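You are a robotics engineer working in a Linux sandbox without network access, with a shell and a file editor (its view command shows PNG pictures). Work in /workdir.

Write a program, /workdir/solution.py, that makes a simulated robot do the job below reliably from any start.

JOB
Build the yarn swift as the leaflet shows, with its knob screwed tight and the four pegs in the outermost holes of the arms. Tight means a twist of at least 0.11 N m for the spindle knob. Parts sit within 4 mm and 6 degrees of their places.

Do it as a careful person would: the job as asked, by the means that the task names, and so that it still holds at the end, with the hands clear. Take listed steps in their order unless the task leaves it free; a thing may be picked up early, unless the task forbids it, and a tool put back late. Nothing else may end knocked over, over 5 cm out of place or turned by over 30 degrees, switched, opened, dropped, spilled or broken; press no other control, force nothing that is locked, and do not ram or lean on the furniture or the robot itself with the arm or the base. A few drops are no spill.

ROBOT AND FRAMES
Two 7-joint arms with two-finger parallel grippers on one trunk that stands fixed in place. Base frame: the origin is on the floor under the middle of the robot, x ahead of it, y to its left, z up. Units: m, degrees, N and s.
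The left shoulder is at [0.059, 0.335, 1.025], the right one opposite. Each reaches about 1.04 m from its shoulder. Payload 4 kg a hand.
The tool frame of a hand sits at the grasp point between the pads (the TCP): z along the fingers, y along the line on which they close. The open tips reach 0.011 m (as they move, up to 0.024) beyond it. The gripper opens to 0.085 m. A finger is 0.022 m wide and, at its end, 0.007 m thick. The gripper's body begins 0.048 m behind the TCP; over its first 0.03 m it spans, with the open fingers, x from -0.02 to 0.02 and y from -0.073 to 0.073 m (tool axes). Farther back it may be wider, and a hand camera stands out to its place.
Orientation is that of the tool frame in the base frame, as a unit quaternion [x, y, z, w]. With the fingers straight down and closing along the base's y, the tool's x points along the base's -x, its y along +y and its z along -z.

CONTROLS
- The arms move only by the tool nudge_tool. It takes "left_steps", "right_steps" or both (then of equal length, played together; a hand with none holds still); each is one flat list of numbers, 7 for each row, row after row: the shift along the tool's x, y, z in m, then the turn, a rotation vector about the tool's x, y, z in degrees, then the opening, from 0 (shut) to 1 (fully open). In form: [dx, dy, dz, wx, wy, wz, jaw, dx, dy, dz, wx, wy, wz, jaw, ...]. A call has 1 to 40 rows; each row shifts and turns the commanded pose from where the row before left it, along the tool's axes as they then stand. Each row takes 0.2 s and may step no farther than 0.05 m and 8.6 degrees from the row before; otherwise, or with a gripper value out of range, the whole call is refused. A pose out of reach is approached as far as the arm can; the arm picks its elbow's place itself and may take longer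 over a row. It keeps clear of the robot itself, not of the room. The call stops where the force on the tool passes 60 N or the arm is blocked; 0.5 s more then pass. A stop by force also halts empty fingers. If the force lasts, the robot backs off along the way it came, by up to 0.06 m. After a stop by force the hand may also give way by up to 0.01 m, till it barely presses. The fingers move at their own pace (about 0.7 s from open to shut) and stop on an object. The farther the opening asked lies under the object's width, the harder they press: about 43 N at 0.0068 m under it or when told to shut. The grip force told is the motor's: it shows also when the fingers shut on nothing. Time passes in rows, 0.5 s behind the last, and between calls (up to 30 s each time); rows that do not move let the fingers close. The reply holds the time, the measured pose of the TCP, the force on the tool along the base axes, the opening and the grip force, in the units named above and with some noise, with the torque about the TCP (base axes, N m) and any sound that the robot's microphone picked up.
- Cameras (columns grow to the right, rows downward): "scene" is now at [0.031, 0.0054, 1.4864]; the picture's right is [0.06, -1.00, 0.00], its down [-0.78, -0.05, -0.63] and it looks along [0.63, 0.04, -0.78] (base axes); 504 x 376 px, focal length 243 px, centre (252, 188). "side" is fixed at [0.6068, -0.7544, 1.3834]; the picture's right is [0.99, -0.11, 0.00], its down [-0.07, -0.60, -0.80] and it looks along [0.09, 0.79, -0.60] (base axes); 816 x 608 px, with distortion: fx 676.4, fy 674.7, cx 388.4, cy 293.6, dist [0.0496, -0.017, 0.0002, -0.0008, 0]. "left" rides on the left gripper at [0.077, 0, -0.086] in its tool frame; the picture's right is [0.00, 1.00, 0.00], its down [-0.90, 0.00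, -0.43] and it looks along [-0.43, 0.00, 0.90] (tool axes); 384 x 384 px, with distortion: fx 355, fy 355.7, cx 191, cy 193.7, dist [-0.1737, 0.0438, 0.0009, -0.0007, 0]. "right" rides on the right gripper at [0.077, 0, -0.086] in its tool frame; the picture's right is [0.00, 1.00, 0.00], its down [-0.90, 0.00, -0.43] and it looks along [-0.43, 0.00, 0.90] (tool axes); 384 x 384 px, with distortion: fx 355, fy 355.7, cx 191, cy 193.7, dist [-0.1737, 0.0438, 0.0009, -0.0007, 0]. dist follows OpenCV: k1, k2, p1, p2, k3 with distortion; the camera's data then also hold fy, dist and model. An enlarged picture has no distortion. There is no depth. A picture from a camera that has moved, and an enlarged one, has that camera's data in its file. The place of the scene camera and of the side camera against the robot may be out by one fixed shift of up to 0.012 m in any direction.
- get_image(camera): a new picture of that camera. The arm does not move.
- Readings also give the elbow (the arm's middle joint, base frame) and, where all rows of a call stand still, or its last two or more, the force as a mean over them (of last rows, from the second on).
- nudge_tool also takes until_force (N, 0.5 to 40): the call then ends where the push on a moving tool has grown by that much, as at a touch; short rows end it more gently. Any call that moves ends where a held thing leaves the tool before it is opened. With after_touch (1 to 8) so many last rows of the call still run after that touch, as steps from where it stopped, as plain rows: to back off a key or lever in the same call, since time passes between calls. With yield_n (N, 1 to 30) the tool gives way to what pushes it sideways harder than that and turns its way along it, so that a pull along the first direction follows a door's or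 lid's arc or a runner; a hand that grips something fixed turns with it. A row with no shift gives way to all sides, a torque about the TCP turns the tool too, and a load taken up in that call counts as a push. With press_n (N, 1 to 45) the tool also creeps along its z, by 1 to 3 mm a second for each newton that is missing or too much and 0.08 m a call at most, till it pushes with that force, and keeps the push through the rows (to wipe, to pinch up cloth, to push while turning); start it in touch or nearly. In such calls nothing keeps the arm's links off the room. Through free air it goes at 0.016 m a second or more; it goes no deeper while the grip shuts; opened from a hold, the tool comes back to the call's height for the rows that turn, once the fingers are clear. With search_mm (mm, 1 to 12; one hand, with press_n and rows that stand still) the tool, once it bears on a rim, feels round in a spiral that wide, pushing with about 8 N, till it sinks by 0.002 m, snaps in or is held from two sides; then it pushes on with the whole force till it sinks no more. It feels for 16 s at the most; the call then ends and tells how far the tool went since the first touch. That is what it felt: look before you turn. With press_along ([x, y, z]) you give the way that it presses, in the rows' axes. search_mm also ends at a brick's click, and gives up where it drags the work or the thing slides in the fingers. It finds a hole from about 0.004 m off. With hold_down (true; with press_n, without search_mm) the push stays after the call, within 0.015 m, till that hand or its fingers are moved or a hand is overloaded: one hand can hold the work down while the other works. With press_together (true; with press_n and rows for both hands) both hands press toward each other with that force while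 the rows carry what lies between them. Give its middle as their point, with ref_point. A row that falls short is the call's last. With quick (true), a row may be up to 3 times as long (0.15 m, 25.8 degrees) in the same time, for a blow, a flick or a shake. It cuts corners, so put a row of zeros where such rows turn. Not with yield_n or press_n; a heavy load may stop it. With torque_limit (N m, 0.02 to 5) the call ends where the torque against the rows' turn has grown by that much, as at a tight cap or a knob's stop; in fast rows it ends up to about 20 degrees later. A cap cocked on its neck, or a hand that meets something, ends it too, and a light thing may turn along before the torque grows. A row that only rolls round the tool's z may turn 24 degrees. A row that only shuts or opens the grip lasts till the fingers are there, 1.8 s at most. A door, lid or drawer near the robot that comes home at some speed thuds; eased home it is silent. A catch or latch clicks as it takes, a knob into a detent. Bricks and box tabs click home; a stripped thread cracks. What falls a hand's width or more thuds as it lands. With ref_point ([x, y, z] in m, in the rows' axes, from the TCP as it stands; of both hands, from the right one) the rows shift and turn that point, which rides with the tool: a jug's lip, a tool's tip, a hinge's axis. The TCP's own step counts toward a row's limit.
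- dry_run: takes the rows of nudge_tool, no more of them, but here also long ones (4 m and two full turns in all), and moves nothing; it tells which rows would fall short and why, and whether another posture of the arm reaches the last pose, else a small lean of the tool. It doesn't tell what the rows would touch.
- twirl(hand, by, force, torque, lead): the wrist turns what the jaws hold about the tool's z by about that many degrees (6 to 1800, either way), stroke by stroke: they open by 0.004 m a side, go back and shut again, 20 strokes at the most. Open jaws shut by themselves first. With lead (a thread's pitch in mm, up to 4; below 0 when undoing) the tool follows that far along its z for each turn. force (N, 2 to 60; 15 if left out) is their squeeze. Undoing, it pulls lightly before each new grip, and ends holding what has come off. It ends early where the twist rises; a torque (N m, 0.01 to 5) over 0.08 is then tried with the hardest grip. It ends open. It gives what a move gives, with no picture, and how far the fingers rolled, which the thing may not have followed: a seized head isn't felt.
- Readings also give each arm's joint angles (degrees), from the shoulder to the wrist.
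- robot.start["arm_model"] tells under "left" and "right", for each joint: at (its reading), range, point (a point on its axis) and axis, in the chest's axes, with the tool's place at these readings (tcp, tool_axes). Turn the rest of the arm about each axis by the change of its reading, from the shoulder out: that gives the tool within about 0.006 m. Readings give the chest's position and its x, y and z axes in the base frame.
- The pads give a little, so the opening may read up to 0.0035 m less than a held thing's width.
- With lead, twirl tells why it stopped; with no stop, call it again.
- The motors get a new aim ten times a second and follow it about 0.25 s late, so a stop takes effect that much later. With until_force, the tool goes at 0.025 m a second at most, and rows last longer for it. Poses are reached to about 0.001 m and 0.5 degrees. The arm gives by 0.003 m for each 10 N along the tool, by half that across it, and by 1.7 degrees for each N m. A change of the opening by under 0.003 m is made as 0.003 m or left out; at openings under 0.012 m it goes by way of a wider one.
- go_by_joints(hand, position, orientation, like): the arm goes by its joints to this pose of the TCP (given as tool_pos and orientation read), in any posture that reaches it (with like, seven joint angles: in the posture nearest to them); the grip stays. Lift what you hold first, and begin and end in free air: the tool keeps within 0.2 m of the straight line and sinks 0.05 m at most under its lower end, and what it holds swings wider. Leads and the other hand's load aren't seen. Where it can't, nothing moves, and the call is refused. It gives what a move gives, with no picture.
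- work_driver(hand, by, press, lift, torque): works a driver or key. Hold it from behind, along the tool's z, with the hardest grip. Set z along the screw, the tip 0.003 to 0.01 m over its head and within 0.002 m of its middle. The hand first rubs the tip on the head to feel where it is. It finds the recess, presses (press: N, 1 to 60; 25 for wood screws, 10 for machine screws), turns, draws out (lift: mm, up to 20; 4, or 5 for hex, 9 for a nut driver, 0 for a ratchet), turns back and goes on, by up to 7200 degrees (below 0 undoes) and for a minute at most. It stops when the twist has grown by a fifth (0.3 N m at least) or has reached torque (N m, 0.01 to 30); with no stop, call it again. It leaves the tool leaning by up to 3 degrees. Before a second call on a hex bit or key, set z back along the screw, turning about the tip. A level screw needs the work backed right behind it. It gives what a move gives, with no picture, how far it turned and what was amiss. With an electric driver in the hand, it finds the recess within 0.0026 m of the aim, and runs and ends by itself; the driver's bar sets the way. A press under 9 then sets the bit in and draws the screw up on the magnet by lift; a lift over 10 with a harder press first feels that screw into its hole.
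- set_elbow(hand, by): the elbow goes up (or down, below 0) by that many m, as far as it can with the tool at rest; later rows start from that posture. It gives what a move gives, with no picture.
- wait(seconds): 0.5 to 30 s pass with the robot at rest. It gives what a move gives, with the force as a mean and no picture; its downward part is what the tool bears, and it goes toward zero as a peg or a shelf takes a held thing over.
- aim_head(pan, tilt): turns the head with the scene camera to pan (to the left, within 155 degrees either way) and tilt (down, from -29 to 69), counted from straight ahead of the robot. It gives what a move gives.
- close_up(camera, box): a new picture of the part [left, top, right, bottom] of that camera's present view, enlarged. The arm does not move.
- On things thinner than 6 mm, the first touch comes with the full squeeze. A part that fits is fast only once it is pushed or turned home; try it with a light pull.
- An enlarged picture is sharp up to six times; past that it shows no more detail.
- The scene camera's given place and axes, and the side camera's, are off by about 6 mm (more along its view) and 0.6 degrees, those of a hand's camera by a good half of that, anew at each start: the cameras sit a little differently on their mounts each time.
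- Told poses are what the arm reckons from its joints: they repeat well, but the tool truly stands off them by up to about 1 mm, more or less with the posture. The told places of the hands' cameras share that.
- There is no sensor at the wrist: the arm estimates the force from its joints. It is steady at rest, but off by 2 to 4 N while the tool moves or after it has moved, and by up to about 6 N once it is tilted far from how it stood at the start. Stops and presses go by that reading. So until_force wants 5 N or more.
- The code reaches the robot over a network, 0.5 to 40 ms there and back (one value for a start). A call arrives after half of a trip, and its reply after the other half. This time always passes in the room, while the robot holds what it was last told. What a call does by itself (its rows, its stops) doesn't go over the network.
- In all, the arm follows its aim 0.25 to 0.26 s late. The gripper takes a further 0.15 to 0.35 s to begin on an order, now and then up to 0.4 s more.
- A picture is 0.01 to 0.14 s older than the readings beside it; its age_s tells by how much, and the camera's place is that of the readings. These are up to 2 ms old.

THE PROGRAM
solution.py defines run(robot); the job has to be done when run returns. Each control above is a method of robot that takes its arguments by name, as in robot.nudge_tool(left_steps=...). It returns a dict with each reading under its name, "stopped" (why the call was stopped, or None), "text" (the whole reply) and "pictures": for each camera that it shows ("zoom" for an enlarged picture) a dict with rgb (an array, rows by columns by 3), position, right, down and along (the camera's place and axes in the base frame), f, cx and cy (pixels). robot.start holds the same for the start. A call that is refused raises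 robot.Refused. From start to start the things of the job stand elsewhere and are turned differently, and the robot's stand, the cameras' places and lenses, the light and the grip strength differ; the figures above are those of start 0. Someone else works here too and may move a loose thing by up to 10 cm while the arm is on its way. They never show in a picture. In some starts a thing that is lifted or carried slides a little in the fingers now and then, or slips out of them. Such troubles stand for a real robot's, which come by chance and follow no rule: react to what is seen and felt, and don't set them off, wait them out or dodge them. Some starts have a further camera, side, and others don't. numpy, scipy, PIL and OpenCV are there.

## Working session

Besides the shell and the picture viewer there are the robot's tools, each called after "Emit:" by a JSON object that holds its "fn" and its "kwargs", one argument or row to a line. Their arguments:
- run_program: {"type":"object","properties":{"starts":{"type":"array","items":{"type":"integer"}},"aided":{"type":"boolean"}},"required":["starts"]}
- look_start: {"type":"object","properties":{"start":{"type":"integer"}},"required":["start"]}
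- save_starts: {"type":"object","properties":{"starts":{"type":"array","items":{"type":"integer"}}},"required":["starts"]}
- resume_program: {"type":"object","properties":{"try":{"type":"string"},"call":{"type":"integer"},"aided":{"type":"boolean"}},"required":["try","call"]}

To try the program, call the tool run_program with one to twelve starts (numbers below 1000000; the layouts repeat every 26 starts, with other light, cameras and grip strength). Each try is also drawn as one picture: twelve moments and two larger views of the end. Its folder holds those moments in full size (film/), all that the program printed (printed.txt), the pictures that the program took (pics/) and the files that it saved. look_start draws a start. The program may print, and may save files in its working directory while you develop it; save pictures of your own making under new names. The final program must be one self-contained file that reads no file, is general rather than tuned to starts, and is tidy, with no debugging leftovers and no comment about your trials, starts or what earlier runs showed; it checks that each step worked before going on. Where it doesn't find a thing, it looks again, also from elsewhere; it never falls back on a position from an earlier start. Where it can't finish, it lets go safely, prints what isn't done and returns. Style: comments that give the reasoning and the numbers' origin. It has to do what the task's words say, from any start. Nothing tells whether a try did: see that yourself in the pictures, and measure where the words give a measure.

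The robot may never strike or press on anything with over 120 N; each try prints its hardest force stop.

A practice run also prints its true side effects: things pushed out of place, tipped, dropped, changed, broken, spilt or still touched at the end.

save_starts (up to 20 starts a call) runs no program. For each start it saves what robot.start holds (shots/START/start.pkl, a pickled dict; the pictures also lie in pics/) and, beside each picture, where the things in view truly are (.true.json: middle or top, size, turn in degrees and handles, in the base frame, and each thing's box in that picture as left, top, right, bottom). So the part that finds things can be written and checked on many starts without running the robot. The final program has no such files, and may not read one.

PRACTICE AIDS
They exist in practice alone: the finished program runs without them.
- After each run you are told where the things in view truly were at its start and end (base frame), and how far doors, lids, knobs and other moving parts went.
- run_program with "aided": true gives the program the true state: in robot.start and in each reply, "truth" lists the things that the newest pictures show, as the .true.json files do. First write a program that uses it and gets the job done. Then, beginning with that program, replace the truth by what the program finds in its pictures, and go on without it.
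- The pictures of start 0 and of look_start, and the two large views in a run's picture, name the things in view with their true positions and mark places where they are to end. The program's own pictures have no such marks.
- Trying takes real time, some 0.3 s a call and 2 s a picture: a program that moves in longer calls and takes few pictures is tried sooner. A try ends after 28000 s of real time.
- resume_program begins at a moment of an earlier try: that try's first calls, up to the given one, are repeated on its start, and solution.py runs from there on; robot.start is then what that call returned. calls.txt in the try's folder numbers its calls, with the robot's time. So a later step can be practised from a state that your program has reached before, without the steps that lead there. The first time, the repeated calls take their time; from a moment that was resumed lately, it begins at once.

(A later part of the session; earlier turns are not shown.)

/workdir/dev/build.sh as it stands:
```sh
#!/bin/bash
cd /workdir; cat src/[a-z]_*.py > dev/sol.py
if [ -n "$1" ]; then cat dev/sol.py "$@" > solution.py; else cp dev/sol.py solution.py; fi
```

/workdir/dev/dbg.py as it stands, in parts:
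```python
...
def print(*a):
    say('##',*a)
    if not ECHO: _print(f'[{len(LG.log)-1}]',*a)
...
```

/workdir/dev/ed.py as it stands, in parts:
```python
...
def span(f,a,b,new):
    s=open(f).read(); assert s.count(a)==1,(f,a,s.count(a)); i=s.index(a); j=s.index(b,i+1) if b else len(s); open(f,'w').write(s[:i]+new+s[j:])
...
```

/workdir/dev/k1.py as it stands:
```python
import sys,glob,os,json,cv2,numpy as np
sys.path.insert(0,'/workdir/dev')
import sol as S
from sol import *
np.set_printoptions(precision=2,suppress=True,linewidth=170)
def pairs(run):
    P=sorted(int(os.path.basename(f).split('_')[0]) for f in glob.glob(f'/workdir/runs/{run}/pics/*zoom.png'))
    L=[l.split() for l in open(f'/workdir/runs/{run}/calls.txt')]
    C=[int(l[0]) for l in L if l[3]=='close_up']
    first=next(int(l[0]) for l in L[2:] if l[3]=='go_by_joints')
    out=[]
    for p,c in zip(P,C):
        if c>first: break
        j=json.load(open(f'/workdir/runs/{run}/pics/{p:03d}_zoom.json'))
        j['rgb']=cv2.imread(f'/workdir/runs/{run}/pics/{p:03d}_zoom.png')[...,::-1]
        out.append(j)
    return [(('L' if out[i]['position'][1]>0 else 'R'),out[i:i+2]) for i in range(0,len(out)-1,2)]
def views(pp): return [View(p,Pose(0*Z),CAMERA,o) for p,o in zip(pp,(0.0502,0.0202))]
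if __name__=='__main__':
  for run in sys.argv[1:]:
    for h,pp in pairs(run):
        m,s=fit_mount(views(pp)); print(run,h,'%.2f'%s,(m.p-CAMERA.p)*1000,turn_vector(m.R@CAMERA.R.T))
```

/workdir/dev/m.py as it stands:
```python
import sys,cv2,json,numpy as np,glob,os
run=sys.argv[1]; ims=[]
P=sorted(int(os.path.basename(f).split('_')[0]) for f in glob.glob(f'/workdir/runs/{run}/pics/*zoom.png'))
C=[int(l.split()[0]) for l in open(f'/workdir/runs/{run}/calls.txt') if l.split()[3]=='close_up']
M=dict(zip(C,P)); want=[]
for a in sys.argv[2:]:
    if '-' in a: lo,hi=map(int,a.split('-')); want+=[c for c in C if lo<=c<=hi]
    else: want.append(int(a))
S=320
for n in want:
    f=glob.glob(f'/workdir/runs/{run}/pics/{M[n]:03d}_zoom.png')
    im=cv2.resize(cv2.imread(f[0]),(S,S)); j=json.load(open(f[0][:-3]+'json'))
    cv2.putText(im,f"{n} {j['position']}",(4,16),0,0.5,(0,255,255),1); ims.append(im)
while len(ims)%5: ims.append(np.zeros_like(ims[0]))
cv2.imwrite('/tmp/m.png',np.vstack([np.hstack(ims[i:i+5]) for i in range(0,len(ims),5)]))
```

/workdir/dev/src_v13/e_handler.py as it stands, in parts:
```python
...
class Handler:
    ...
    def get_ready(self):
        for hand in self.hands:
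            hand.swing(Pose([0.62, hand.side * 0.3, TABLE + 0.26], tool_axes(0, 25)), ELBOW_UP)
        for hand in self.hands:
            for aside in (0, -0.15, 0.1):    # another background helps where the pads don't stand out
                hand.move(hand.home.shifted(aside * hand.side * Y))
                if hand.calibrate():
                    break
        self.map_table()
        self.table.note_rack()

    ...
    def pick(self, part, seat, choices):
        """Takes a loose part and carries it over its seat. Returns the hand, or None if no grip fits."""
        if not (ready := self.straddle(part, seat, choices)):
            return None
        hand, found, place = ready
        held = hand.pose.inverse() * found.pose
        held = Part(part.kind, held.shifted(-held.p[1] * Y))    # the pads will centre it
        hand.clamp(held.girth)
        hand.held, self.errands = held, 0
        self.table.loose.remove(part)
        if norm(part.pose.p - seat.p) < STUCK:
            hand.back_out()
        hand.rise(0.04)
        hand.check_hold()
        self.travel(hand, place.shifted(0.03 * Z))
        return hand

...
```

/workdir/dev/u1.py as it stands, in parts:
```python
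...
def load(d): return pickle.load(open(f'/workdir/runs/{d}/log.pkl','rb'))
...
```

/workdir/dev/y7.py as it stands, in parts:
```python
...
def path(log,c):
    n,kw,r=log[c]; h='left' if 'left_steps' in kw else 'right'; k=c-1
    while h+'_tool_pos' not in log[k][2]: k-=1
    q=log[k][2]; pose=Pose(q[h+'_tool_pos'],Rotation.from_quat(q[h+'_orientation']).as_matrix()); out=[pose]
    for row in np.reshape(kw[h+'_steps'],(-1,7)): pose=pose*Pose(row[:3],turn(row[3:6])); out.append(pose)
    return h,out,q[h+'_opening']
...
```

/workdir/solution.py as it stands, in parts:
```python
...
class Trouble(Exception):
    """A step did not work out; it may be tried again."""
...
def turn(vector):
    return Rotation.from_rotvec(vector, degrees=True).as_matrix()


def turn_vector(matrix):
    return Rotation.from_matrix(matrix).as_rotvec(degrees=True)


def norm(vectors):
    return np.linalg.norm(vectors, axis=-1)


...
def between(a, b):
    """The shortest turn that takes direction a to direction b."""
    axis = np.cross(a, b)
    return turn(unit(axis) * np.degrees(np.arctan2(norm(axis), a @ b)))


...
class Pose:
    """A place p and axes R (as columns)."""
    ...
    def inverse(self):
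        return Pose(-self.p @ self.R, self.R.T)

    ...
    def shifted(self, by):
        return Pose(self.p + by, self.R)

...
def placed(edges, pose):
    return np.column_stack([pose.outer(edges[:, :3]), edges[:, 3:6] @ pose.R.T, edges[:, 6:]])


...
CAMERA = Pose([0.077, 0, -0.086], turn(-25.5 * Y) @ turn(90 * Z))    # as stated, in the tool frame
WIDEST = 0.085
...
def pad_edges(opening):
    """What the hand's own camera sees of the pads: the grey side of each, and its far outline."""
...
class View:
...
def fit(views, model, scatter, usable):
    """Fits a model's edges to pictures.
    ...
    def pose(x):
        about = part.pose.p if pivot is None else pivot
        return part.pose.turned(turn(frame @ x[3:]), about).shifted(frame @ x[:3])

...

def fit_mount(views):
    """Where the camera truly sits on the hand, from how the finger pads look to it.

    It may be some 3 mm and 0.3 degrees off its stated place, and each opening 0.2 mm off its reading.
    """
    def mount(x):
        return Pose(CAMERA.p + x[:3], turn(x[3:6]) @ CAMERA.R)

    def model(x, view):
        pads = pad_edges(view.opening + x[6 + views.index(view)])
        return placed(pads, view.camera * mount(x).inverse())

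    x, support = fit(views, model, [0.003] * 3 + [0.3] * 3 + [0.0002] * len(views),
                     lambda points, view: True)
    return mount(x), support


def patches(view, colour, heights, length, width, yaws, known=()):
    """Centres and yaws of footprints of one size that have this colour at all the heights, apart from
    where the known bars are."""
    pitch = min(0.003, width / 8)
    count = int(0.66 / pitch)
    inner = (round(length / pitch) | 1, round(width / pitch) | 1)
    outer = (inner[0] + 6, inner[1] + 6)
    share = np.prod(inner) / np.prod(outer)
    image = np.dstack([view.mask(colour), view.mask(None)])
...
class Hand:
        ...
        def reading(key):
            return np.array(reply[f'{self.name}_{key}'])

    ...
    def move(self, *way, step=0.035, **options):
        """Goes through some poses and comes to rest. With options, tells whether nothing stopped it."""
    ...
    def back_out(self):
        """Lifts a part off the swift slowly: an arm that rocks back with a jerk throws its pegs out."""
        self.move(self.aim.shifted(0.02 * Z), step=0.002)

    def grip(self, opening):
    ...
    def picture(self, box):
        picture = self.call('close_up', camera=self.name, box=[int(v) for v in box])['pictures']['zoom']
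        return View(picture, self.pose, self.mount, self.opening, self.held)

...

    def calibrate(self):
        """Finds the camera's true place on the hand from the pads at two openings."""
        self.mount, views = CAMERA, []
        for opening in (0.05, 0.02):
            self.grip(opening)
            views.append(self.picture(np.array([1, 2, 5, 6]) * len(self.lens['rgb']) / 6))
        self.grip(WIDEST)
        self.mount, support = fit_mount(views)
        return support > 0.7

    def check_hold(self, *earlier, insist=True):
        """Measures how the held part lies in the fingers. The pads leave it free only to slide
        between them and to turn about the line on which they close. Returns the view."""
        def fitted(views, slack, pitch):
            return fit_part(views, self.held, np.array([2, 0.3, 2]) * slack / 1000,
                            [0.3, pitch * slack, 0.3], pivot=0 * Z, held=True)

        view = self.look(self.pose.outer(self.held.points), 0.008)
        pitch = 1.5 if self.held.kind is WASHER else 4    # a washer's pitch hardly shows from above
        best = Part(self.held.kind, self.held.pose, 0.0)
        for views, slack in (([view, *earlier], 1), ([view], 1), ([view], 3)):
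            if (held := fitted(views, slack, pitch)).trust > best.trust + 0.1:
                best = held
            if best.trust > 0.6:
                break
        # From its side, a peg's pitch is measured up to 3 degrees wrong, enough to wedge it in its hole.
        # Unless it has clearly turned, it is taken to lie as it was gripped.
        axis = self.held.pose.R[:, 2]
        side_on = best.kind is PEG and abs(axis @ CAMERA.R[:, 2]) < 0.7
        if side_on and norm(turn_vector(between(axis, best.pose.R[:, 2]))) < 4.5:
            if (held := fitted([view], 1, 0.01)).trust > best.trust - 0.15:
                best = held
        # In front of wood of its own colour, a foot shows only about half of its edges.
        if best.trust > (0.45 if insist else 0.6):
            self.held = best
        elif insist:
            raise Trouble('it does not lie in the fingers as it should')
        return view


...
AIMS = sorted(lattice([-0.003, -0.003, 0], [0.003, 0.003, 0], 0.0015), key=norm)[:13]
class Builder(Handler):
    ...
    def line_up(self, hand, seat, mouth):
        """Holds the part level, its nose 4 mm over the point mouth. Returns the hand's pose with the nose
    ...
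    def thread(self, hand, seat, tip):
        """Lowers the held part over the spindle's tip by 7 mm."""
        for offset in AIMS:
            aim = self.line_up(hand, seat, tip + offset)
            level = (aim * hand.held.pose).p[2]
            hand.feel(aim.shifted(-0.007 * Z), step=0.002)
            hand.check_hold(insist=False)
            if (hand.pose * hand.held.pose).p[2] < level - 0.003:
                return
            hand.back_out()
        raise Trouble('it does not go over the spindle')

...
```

```bash
cd /workdir; cat > dev/e201.py <<'EOF'
import sys; sys.path.insert(0,'dev'); from ed import *
span(B,"def fit_mount(views):","def patches(",'''def fit_mount(views):
    """Where the camera truly sits on the hand, from how the finger pads look to it, and the fit's support.

    It may be some 3 mm and 0.3 degrees off its stated place, and each opening 0.2 mm off its reading. Along
    its view it may be out by three times that, more than one fit bridges, so there are several first guesses.
    """
    def fit_from(guess):
        def mount(x):
            return Pose(guess.p + x[:3], turn(x[3:6]) @ guess.R)

        def model(x, view):
            pads = pad_edges(view.opening + x[6 + views.index(view)])
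            return placed(pads, view.camera * mount(x).inverse())

        x, support = fit(views, model, [0.003] * 3 + [0.3] * 3 + [0.0002] * len(views),
                         lambda points, view: True)
        return mount(x), support

    shifts = [0 * Z] + [way * step for step in (0.007 * X, 0.007 * Y, 0.007 * Z, 0.014 * Z) for way in (1, -1)]
    return max((fit_from(CAMERA.shifted(shift)) for shift in shifts), key=lambda result: result[1])


''')
span(C,"    def calibrate(self):","    def check_hold(",'''    def calibrate(self):
        """Finds the camera's true place on the hand from the pads at two openings. A right fit has nine
        tenths of their edges in place; short of that, it tries again over other backgrounds."""
        fits = []
        for aside in (0, -0.15, 0.1):
            self.move(self.home.shifted(aside * self.side * Y))
            views = []
            for opening in (0.05, 0.02):
                self.grip(opening)
                views.append(self.picture(np.array([1, 2, 5, 6]) * len(self.lens['rgb']) / 6))
            self.grip(WIDEST)
            fits.append(fit_mount(views))
            if fits[-1][1] > 0.85:
                break
        self.mount, support = max(fits, key=lambda result: result[1])
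        if support < 0.7:
            raise Trouble(f'the {self.name} camera cannot make out the fingers')

''')
sub(E,'''            for aside in (0, -0.15, 0.1):    # another background helps where the pads don't stand out
                hand.move(hand.home.shifted(aside * hand.side * Y))
                if hand.calibrate():
                    break
''','''            hand.calibrate()
''')
span(F,'''        """Lowers the held part over the spindle's tip by 7 mm."""''','''            aim = self.line_up(hand, seat, tip + offset)''','''        """Lowers the held part over the spindle's tip by 7 mm. Each miss can turn it between the pads; past
        12 degrees it needs a fresh grip."""
        gripped = hand.held.pose.R
        for offset in AIMS:
''')
sub(F,'''            hand.back_out()
        raise Trouble('it does not go over the spindle')''','''            hand.back_out()
            if norm(turn_vector(between(gripped[:, 2], hand.held.pose.R[:, 2]))) > 12:
                break
        raise Trouble('it does not go over the spindle')''')
EOF
python3 dev/e201.py; dev/build.sh; awk 'length>110' solution.py; cd dev; python3 k1.py $(ls ../runs | grep -E '^07[2]_') | awk '{print $1,$2,$3,$4,$5,$6,$7}' | column -c 200; cd ..; sed -n '/def free_hands/,$p' src/e_handler.py; sed -n '/    def shove/,/def free_hands/p' src/e_handler.py | sed -n '26,200p'
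```

```text
    shifts = [0 * Z] + [way * step for step in (0.007 * X, 0.007 * Y, 0.007 * Z, 0.014 * Z) for way in (1, -1)]
    def free_hands(self):
        """After trouble: what a hand still holds goes to a free spot, and the hands go up."""
        for hand in self.hands:
            if hand.held:
                things = self.table.obstacles()
                for seat in self.free_seats(Part(hand.held.kind, hand.pose * hand.held.pose)):
                    place = best_placing(hand, hand.held, seat, things)
                    if place and hand.can_reach(place.shifted(0.08 * Z), place):
                        self.travel(hand, place.shifted(0.03 * Z))
                        self.put_down(hand, seat)
                        break
                else:    # for want of one, it is lowered where it is till it rests on something
                    hand.feel(Pose([*hand.aim.p[:2], TABLE], hand.aim.R))
                    hand.let_go(hand.held.girth)
            elif hand.jaw * WIDEST < hand.opening - 0.001:    # it is squeezing something
                hand.grip(hand.opening + LET_GO)
            if hand.aim.p[2] < TABLE + 0.2:
                self.travel(hand, Pose([*hand.aim.p[:2], TABLE + 0.2], hand.aim.R))

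    def push(self, part):
        """Pushes a part a little way into the open, if it can."""
        if part.tilt < 6 and part.kind in (PEG, WASHER) and part.pose.p[2] > TABLE + 2 * BOARD:
            return False    # it sits in the rack or on its post, and would take the board along
        # The fingertips pass just over the boards, unless the part lies higher or is too flat for that.
        heights = part.points[:, 2]
        level = np.clip(TABLE + BOARD + 0.002, heights.min() + 0.0015, heights.max() - 0.004)
        return self.shove(part, part.pose.p * (X + Y) + level * Z, self.table.ways_out(part))

    def lay_flat(self, bar, flipped):
        """Tips over a bar that stands on its narrow side. The fingertips meet it beside the lap, and rise
        with its upper edge so that they don't hold that down. From 20 mm on, it goes by itself."""
        kind, way = bar.kind, unit(bar.pose.R[:, 2] * (X + Y)) * (1 if flipped else -1)
        landing = bar.pose.shifted(kind.width * way)
        aim = bar.pose.outer(0.03 * X) * (X + Y) + (TABLE + BOARD / 2 + kind.width) * Z
        if not (clearance(landing, np.array([[-kind.half, kind.half]]), self.table.obstacles([bar])) > 0.003
                and self.shove(bar, aim, [0.032 * way + 0.014 * Z])):
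            self.make_room(bar)

    def move_neighbour(self, part):
        """Moves away a loose part that lies closer to this one than a finger needs, if there is one."""
        for other in sorted(self.table.loose, key=part.gap):
            if other is not part and part.gap(other) < 0.025:
                things = self.table.obstacles(but=[other])
                here = takings(other, ALL_GRIPS[other.kind], self.hands, things)
                for aside in self.asides(other):
                    if part.gap(Part(other.kind, aside)) > 0.03 and self.plan(other, aside, here, things):
                        self.set_aside(other, aside)
                        return True
                if self.push(other):
                    return True
        return False

    def make_room(self, part):
        """Turns the swift's arms away from over a part; if they are away, moves what is next to it, the part
        itself or the swift. These remedies take turns, in case one is of no use."""
        if arms := self.table.arms:
            way, gap = part.pose.p - arms[0].pose.p, 180 / len(arms)
            angle = wrap(bearing(way) + gap / 2 - arms[0].yaw, gap)
            if norm(way[:2]) < SWEEP + 0.06 and abs(angle) > 8:
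                self.turn_arms(angle)
                return
        any(remedy(part) for remedy in itertools.islice(self.remedies, 3))

    def free_hands(self):bash: column: command not found
```

View /workdir/runs/072_start117/film.png

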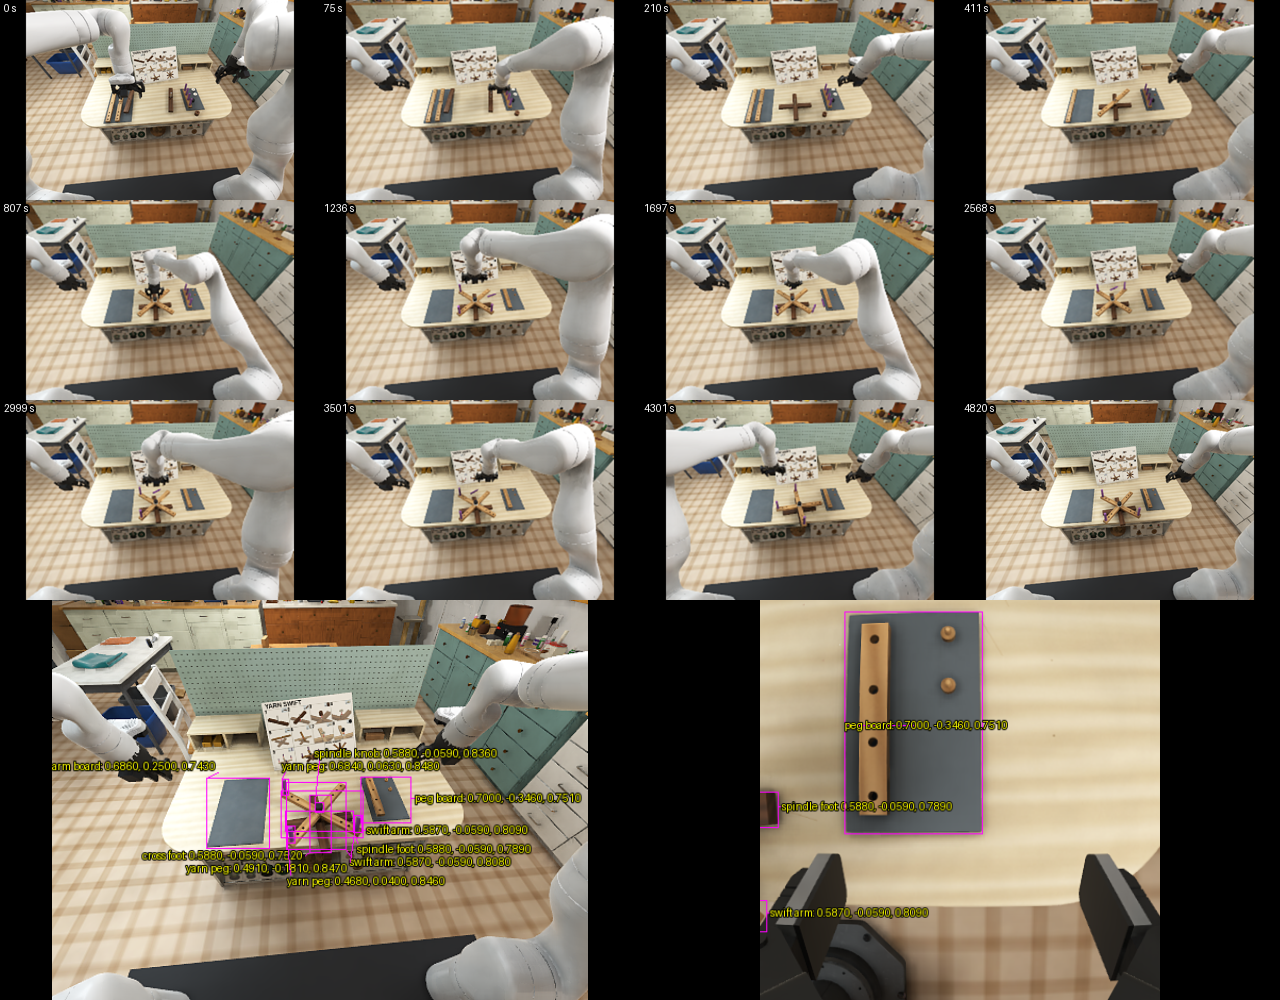

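```bash
cd /workdir; sed -i 's/    shifts = \[0 \* Z\] + \[way \* step for step in (0.007 \* X, 0.007 \* Y, 0.007 \* Z, 0.014 \* Z) for way in (1, -1)\]/    shifts = [0 * Z, *0.007 * np.eye(3), *-0.007 * np.eye(3), 0.014 * Z, -0.014 * Z]/' src/b_vision.py; dev/build.sh; awk 'length>110' solution.py; (cd dev; python3 k1.py $(ls ../runs | grep -E '^07[2]_') | awk '{printf "%s %s %s | ", $1,$2,$3}'); cat > dev/ov.py <<'EOF'
import sys,cv2,json,numpy as np,glob,os
run=sys.argv[1]; lo,hi=map(int,sys.argv[2:4]); ims=[]
P=sorted(int(os.path.basename(f).split('_')[0]) for f in glob.glob(f'/workdir/runs/{run}/pics/*zoom.png'))
L=[l.split() for l in open(f'/workdir/runs/{run}/calls.txt')]
C=[(int(l[0]),l[1]) for l in L if l[3]=='close_up']; S=260
sel=[]
for (c,t),p in zip(C,P):
    j=json.load(open(f'/workdir/runs/{run}/pics/{p:03d}_zoom.json'))
    if lo<=c<=hi and j['position'][2]>1.12 and abs(j['cx']-j['f']*191/355)<8 and j['f']<1000: sel.append((c,t,p,j))
print(len(sel)); k=max(1,-(-len(sel)//30))
for c,t,p,j in sel[::k]:
    im=cv2.resize(cv2.imread(f'/workdir/runs/{run}/pics/{p:03d}_zoom.png'),(S,S))
    cv2.putText(im,f"{c} {t}s {j['position'][0]:.2f},{j['position'][1]:.2f}",(4,14),0,0.45,(255,0,0),1); ims.append(im)
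while len(ims)%6: ims.append(np.zeros_like(ims[0]))
cv2.imwrite('/tmp/m.png',np.vstack([np.hstack(ims[i:i+6]) for i in range(0,len(ims),6)]))
EOF
python3 dev/ov.py 072_start117 720 3000
```

```text
072_start109 L 0.94 | 072_start109 R 0.96 | 072_start110 L 0.97 | 072_start110 R 0.96 | 072_start111 L 0.96 | 072_start111 R 0.97 | 072_start112 L 0.94 | 072_start112 R 0.96 | 072_start113 L 0.96 | 072_start113 R 0.97 | 072_start114 L 0.97 | 072_start114 R 0.97 | 072_start115 L 0.92 | 072_start115 L 0.87 | 072_start115 L 0.95 | 072_start115 R 0.95 | 072_start116 L 0.97 | 072_start116 R 0.99 | 072_start117 L 0.95 | 072_start117 R 0.98 | 072_start118 L 0.96 | 072_start118 R 0.98 | 072_start119 L 0.96 | 072_start119 R 0.97 | 072_start120 L 0.96 | 072_start120 R 0.97 | 0Traceback (most recent call last):
  File "/workdir/dev/ov.py", line 15, in <module>
    cv2.imwrite('/tmp/m.png',np.vstack([np.hstack(ims[i:i+6]) for i in range(0,len(ims),6)]))
                             ~~~~~~~~~^^^^^^^^^^^^^^^^^^^^^^^^^^^^^^^^^^^^^^^^^^^^^^^^^^^^^^
    return _nx.concatenate(arrs, 0, dtype=dtype, casting=casting)
           ~~~~~~~~~~~~~~~^^^^^^^^^^^^^^^^^^^^^^^^^^^^^^^^^^^^^^^
ValueError: need at least one array to concatenate
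```

View /tmp/m.png

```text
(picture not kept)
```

```bash
cd /workdir; cat src/d_table.py
```

```text
# ------------------------------------------------------------------------------------ table

MIDDLE = np.array([0.635, -0.03, TABLE])    # both hands reach this, the right one with upright fingers
LOWER_ARM, TOP = 4, 7    # where the lower arm and the knob come in the list of built parts
SWEEP = ARM.half[0] + 0.02    # the radius that the turning arms need
MAP, MAP_PITCH, MAP_SHAPE = Pose([0.4, -0.7, TABLE]), 0.005, (120, 280)


def cells(points):
    """The rows and columns of the map of the table in which points lie."""
    steps = np.rint(MAP.inner(points)[:, :2] / MAP_PITCH).astype(int)
    column, row = steps.clip(0, np.subtract(MAP_SHAPE, 1)).T
    return row, column


def distances(points):
    """How far each cell of the map is from the nearest of the points."""
    empty = np.ones(MAP_SHAPE[::-1], np.uint8)
    empty[cells(points)] = 0
    return MAP_PITCH * cv2.distanceTransform(empty, cv2.DIST_L2, 5)


class Table:
    """What is known of the table: loose parts, built ones, other things in the way, and where it is bare."""

    def __init__(self):
        self.loose, self.built, self.fixtures, self.felt = [], [], [], []
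        self.forget_ground()

    def forget_ground(self):
        self.bare = np.zeros(MAP_SHAPE[::-1], np.float32)    # the pictures' votes for and against
        self.bare[:, :cells([NEAREST * X])[1][0]] = -1e6

    def obstacles(self, but=()):
        """Points on all that is known. The hands come from above, so the air under a thing counts too."""
        parts = self.loose + self.built + self.fixtures + self.felt
        points = np.vstack([np.empty((0, 3))] + [part.points for part in parts if part not in but])
        points = np.vstack([points - drop * Z for drop in (0, 0.025, 0.05, 0.075)])
        return points[points[:, 2] > TABLE]

    @property
    def arms(self):
        return [part for part in self.built if part.kind is ARM]

    @property
    def pegs(self):
        return [part for part in self.built if part.kind is PEG]

    @property
    def feet(self):
        return self.built[:2]

    @property
    def skew(self):
        """How far the arms are turned from where the leaflet shows them, halfway between the feet."""
        return wrap(self.arms[0].yaw - self.built[0].yaw - 45, 180)

    def wanted(self, kind):
        return KIT[kind] - sum(part.kind is kind for part in self.built)

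    def take_stock(self, view, enlarge, sought):
        """Brings the list of loose parts up to date, with a closer look at the kind that is sought.

        Of each kind it keeps as many as are still to be built in, the most trusted ones; a part that is
        no longer where it was loses trust.
        """
        def piece_of(part, others):
            return any(view.overlaps(part, other) for other in others
                       if other.kind.colour == part.kind.colour)

        def look_into(part):
            return settle([enlarge(part.points)], part) if part.kind is sought else refit([view], part)

        def note(part):
            if part.trust > 0.55 and view.coloured(part) > 0.4 and not piece_of(part, self.built + fresh):
                fresh.append(part.levelled())

        # The table's grain passes for light wood in places; parts of that colour are known anyway.
        votes = view.mask('table') + view.mask('light wood') / 2 - view.mask('floor') - 2 * view.mask('board')
        self.bare += view.from_above(votes, MAP, MAP_PITCH, MAP_SHAPE)
        fresh = []
        for choices in (((FOOT, 0), (CROSS, 180)), ((ARM, 0), (ARM, 180))):
            if self.wanted(choices[1][0]):
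                for bar in find_bars(view, choices, enlarge):
                    note(bar)
        for kind in filter(self.wanted, (SPACER, WASHER, KNOB, PEG)):
            for part in (part for part in self.loose if part.kind is kind):    # it is likely where it was
                if view.shows(part) and refit([view], part, 0.001).trust > 0.7:
                    note(look_into(part))
                elif kind is PEG and part.tilt < 6 and norm((part.pose.p - view.camera.p)[:2]) > 0.1:
                    note(part)    # seen aslant, it would pass for a lying one
            known = self.built + fresh
            new = [look_into(guess) for guess in spot_rounds(view, kind, known) if not piece_of(guess, known)]
            for part in sorted(new, key=lambda part: -part.trust):
                note(part)
        if sought is SPACER and not any(part.kind is SPACER for part in fresh):
            fresh += self.perched_spacer(view)
        old = [Part(part.kind, part.pose, part.trust * (0.4 if view.shows(part) else 1))
               for part in self.loose if not piece_of(part, fresh)]
        ranked = sorted(fresh + old, key=lambda part: -part.trust)
        self.loose = [part for kind in KIT
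                      for part in [p for p in ranked if p.kind is kind][:self.wanted(kind)]]

    def perched_spacer(self, view):
        """The spacer, if it stands on a foot. It has their colour, so only its edges tell; the feet's own
        edges bear out up to 0.7 of them."""
        guesses = [Part(SPACER, Pose(foot.pose.outer(x * X) + (FOOT.half[2] + SPACER.half[2]) * Z))
                   for foot in self.feet for x in np.arange(-0.12, 0.125, 0.01)]
        fits = [refit([view], guess, 0.004) for guess in guesses if view.shows(guess)]
        return [part.levelled() for part in fits if part.trust > 0.85]

    def note_rack(self):
        """The rack is known by the row of pegs that stands in it."""
        pegs = np.array(sorted(part.pose.p.tolist() for part in self.loose if part.kind is PEG))
        if len(pegs) > 1:
            middle = [*pegs.mean(0)[:2], TABLE + BOARD + RACK.half[2]]
            self.fixtures.append(Part(RACK, Pose(middle, turn(bearing(pegs[-1] - pegs[0]) * Z))))

    def ground(self):
        """The map as 1 for bare table, -1 for a board or the floor, and 0 for unseen. A board goes on
        under the bars that lie on it, which leave gaps of up to 50 mm."""
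        votes = cv2.medianBlur(self.bare, 5)
        barred = cv2.morphologyEx(np.uint8(votes < -0.25), cv2.MORPH_CLOSE, np.ones((11, 11)))
        return np.where(barred, -1, votes > 0.25)

    def free_spots(self, footprint, radius, but):
        """The spots in easy reach, from the middle outward, where a footprint lies on bare table and 25 mm
        from everything, and nothing tall stands within the radius, once the parts but are gone."""
        things = self.obstacles(but)
        covered = distances(np.vstack([part.points for part in but])) < 0.02
        room = (self.ground() + covered > 0) & (distances(things) > 0.025)
        spots = MIDDLE + lattice([-0.09, -0.46, 0], [0.12, 0.52, 0], MAP_PITCH)
        spots = spots[distances(things[things[:, 2] > TABLE + 0.05])[cells(spots)] > radius]
        for offset in footprint:
            spots = spots[room[cells(spots + offset)]]
        return spots[np.argsort(norm(spots - MIDDLE))]

    def ways_out(self, part):
        """The short shifts that give a part more room, or bring it in from beyond 0.74 m, where only a
        leaning hand gets. None takes it into another thing. The best ones come first: they take it nearer to
        the middle, keep a turned part clear of a board's edge, and meet a lying peg squarely from its side,
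        where a finger does not glance off."""
        def room(shift):
            return away[cells(part.points + shift)]

        def ease(shift):
            return room(shift).mean() - 0.2 * turned * max((part.pose.p + shift)[0] - 0.74, 0)

        def merit(shift):
            crossing = np.mean(ground[cells(part.points + shift)] != ground[cells(part.points)])
            snags = crossing * turned + abs(unit(shift) @ part.pose.R[:, 2]) * (part.kind is PEG)
            return ease(shift) - 0.03 * snags + 0.1 * shift @ unit(MIDDLE - part.pose.p)

        away, ground = distances(self.obstacles([part])).clip(0, 0.04), self.ground() < 0
        turned = isinstance(part.kind, Round)    # a bar would spin unless it is pushed along or across
        shifts = [length * heading(part.yaw + angle) for length in (0.02, 0.04, 0.06, 0.08)
                  for angle in range(0, 360, 15 if turned else 90)]
        shifts = [shift for shift in shifts if ease(shift) > ease(0) + 0.0005
                  and all(room(share * shift).all() >= room(0).all() for share in (0.25, 0.5, 0.75, 1))
                  and NEAREST + 0.04 - part.pose.p[0] < shift[0] < LEAFLET - part.points[:, 0].max()]
        return sorted(shifts, key=merit, reverse=True)

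    def better_site(self, first=None):
        """The shift that takes the swift's feet up to 60 mm clear of the loose parts round them, above all
        of the given one, and otherwise keeps the swift in the middle."""
        def merit(shift):
            way = np.linspace(0.25, 1, 4)[:, None, None] * shift
            gaps = [away[cells((part.points - way).reshape(-1, 3))].mean() * (3 if part is first else 1)
                    for part in near]
            return sum(gaps) - 0.5 * norm(hub + shift - MIDDLE)

        hub = self.built[0].pose.p * (X + Y) + TABLE * Z
        near = [part for part in self.loose if norm(part.pose.p - hub) < SWEEP or part is first]
        soles = np.vstack([foot.points for foot in self.feet])
        away = distances(soles).clip(0, 0.06)
        away[away == 0] = -0.5    # a foot would push the part along
        # A foot may stand out over the table's near edge, as long as the hub keeps 80 mm from it.
        footprint = 1.1 * (soles[soles[:, 0] > hub[0] - 0.06][::7] - hub)
        shifts = self.free_spots(footprint, SWEEP, self.built + near) - hub
        shifts = shifts[(norm(shifts) < 0.11) & (hub[0] + shifts[:, 0] > NEAREST + 0.09)]
        return max([0 * Z, *shifts], key=merit)

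    def move_swift(self, shift, angle=0.0, first=0):
        """Shifts the built parts, and turns them about the spindle from the given one upward. What is stuck
        or lies on top of them goes along."""
        hub = self.built[0].pose.p
        riders = [part for part in self.loose if norm((part.pose.p - hub)[:2]) < SWEEP
                  and part.points[:, 2].min() > TABLE + 0.06]
        for part in self.built[first:] + riders:
            part.pose = part.pose.turned(turn(angle * Z), hub)
        for part in self.built + riders:
            part.pose = part.pose.shifted(shift)

    def spin_arms(self, expected, found):
        """Takes note that the arms have spun, from where a point on them was expected and found."""
        hub = self.built[0].pose.p
        self.move_swift(0 * Z, wrap(bearing(found - hub) - bearing(expected - hub), 360), LOWER_ARM)
```

```bash
cd /workdir; python3 - <<'EOF'
import glob,json,collections
c=collections.Counter()
for f in glob.glob('runs/072_start117/pics/*zoom.json'):
    j=json.load(open(f)); 
    if j['position'][2]>1.12: c[(j['f'],j['cx'])]+=1
print(c.most_common(4))
EOF
sed -i "s/abs(j\['cx'\]-j\['f'\]\*191\/355)<8 and j\['f'\]<1000/j['f']<float(sys.argv[4])/" dev/ov.py; python3 dev/ov.py 072_start117 720 3000 500
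```

```text
[((317.6, 190.4), 167), ((493.8, 190.0), 4), ((1254.2, -347.4), 2), ((1330.1, 11.2), 2)]
108
```

View /tmp/m.png

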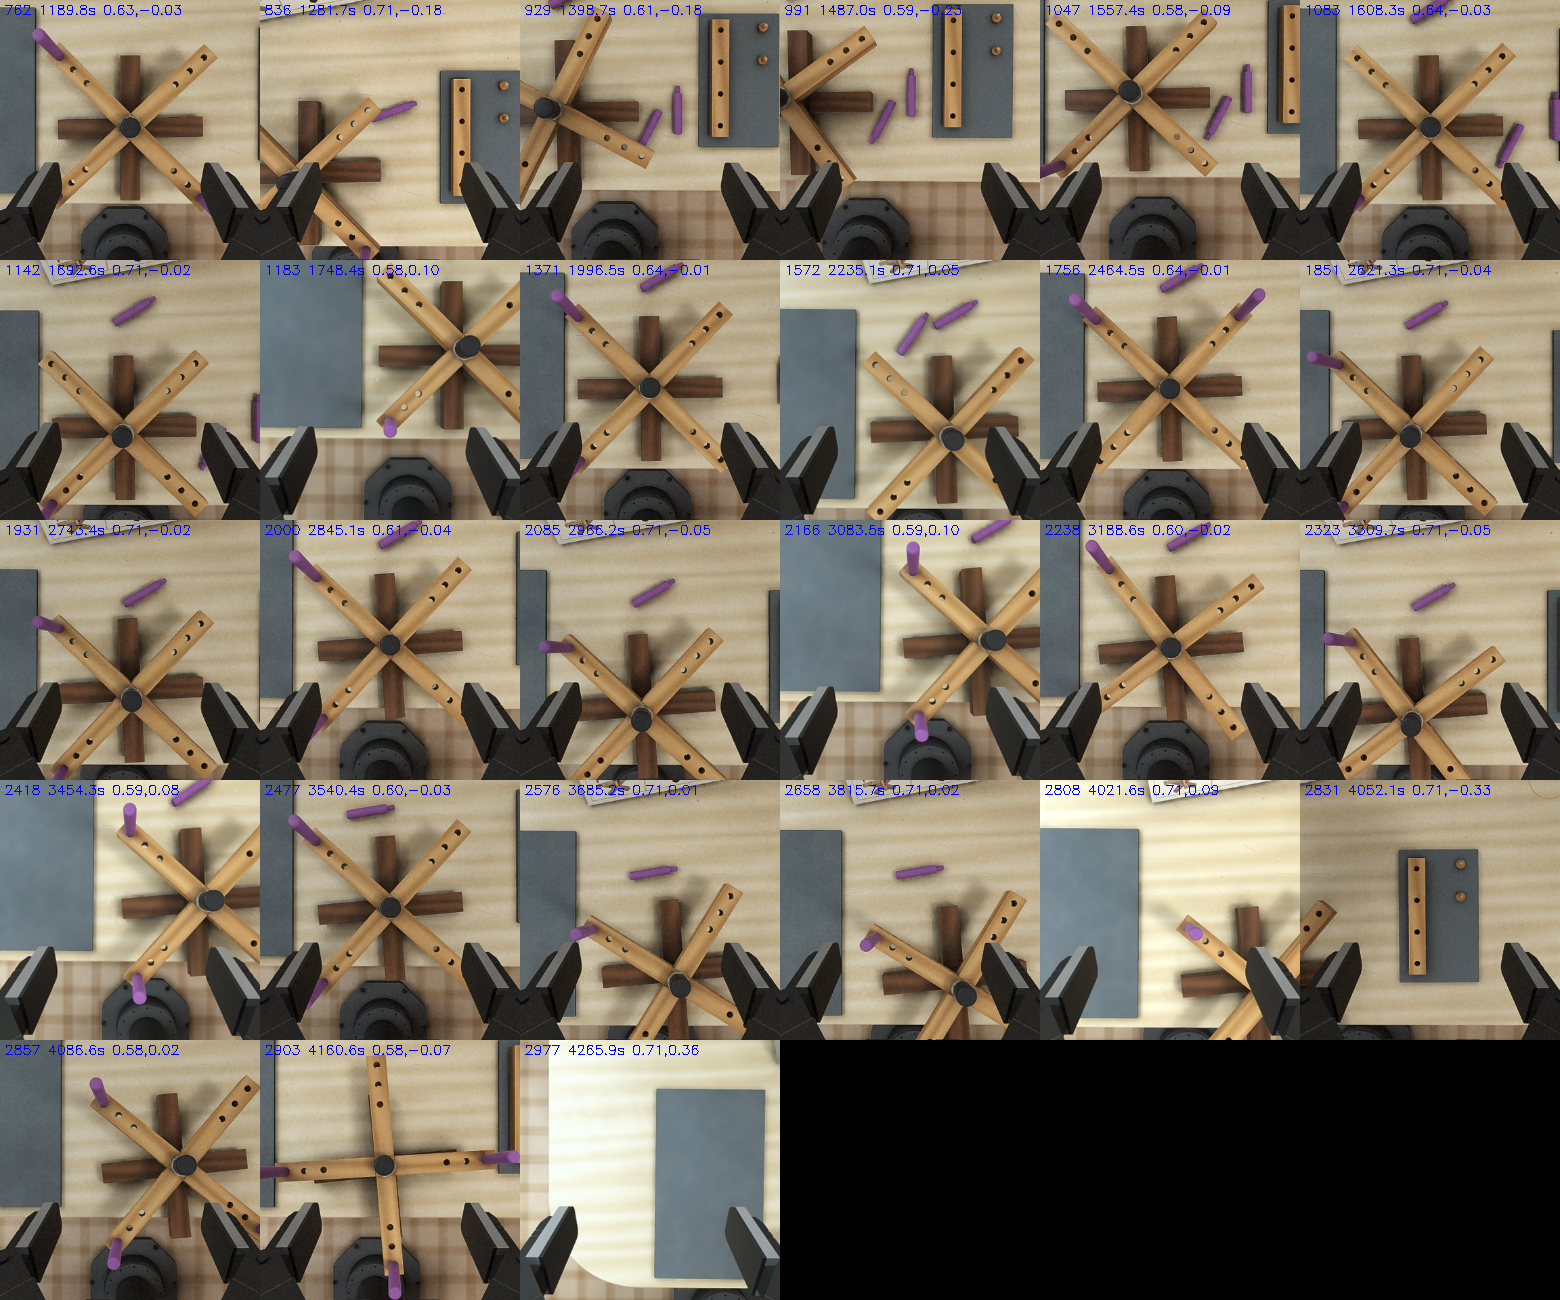

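```bash
cd /workdir; python3 dev/m.py 072_start117 836-930; awk '$1>=836 && $1<=930 {printf "%s%s(%.0f) ", $1, substr($4,1,1), $2-p; } {p=$2}' runs/072_start117/calls.txt
```

```text
836c(0) 837c(0) 838d(1) 839d(0) 840d(0) 841n(5) 842c(0) 843n(1) 844g(1) 845n(2) 846c(0) 847d(0) 848n(2) 849n(2) 850n(2) 851c(0) 852n(1) 853n(2) 854c(0) 855n(5) 856c(0) 857n(1) 858n(2) 859n(1) 860n(2) 861d(0) 862n(1) 863g(1) 864n(4) 865c(0) 866n(2) 867c(0) 868d(0) 869n(1) 870n(2) 871n(1) 872n(1) 873n(1) 874n(2) 875g(1) 876n(2) 877n(3) 878n(2) 879c(0) 880n(3) 881n(1) 882c(0) 883n(2) 884g(1) 885n(3) 886c(0) 887n(1) 888g(1) 889n(2) 890c(0) 891c(0) 892n(4) 893n(1) 894g(1) 895n(4) 896c(0) 897n(1) 898g(1) 899n(2) 900c(0) 901c(0) 902n(4) 903c(0) 904n(1) 905g(1) 906n(2) 907c(0) 908c(0) 909n(5) 910n(1) 911g(1) 912n(4) 913c(0) 914n(1) 915g(1) 916n(2) 917c(0) 918c(0) 919n(4) 920n(1) 921c(0) 922c(0) 923c(0) 924c(0) 925n(1) 926g(1) 927n(2) 928n(1) 929c(0) 930c(0) 
```

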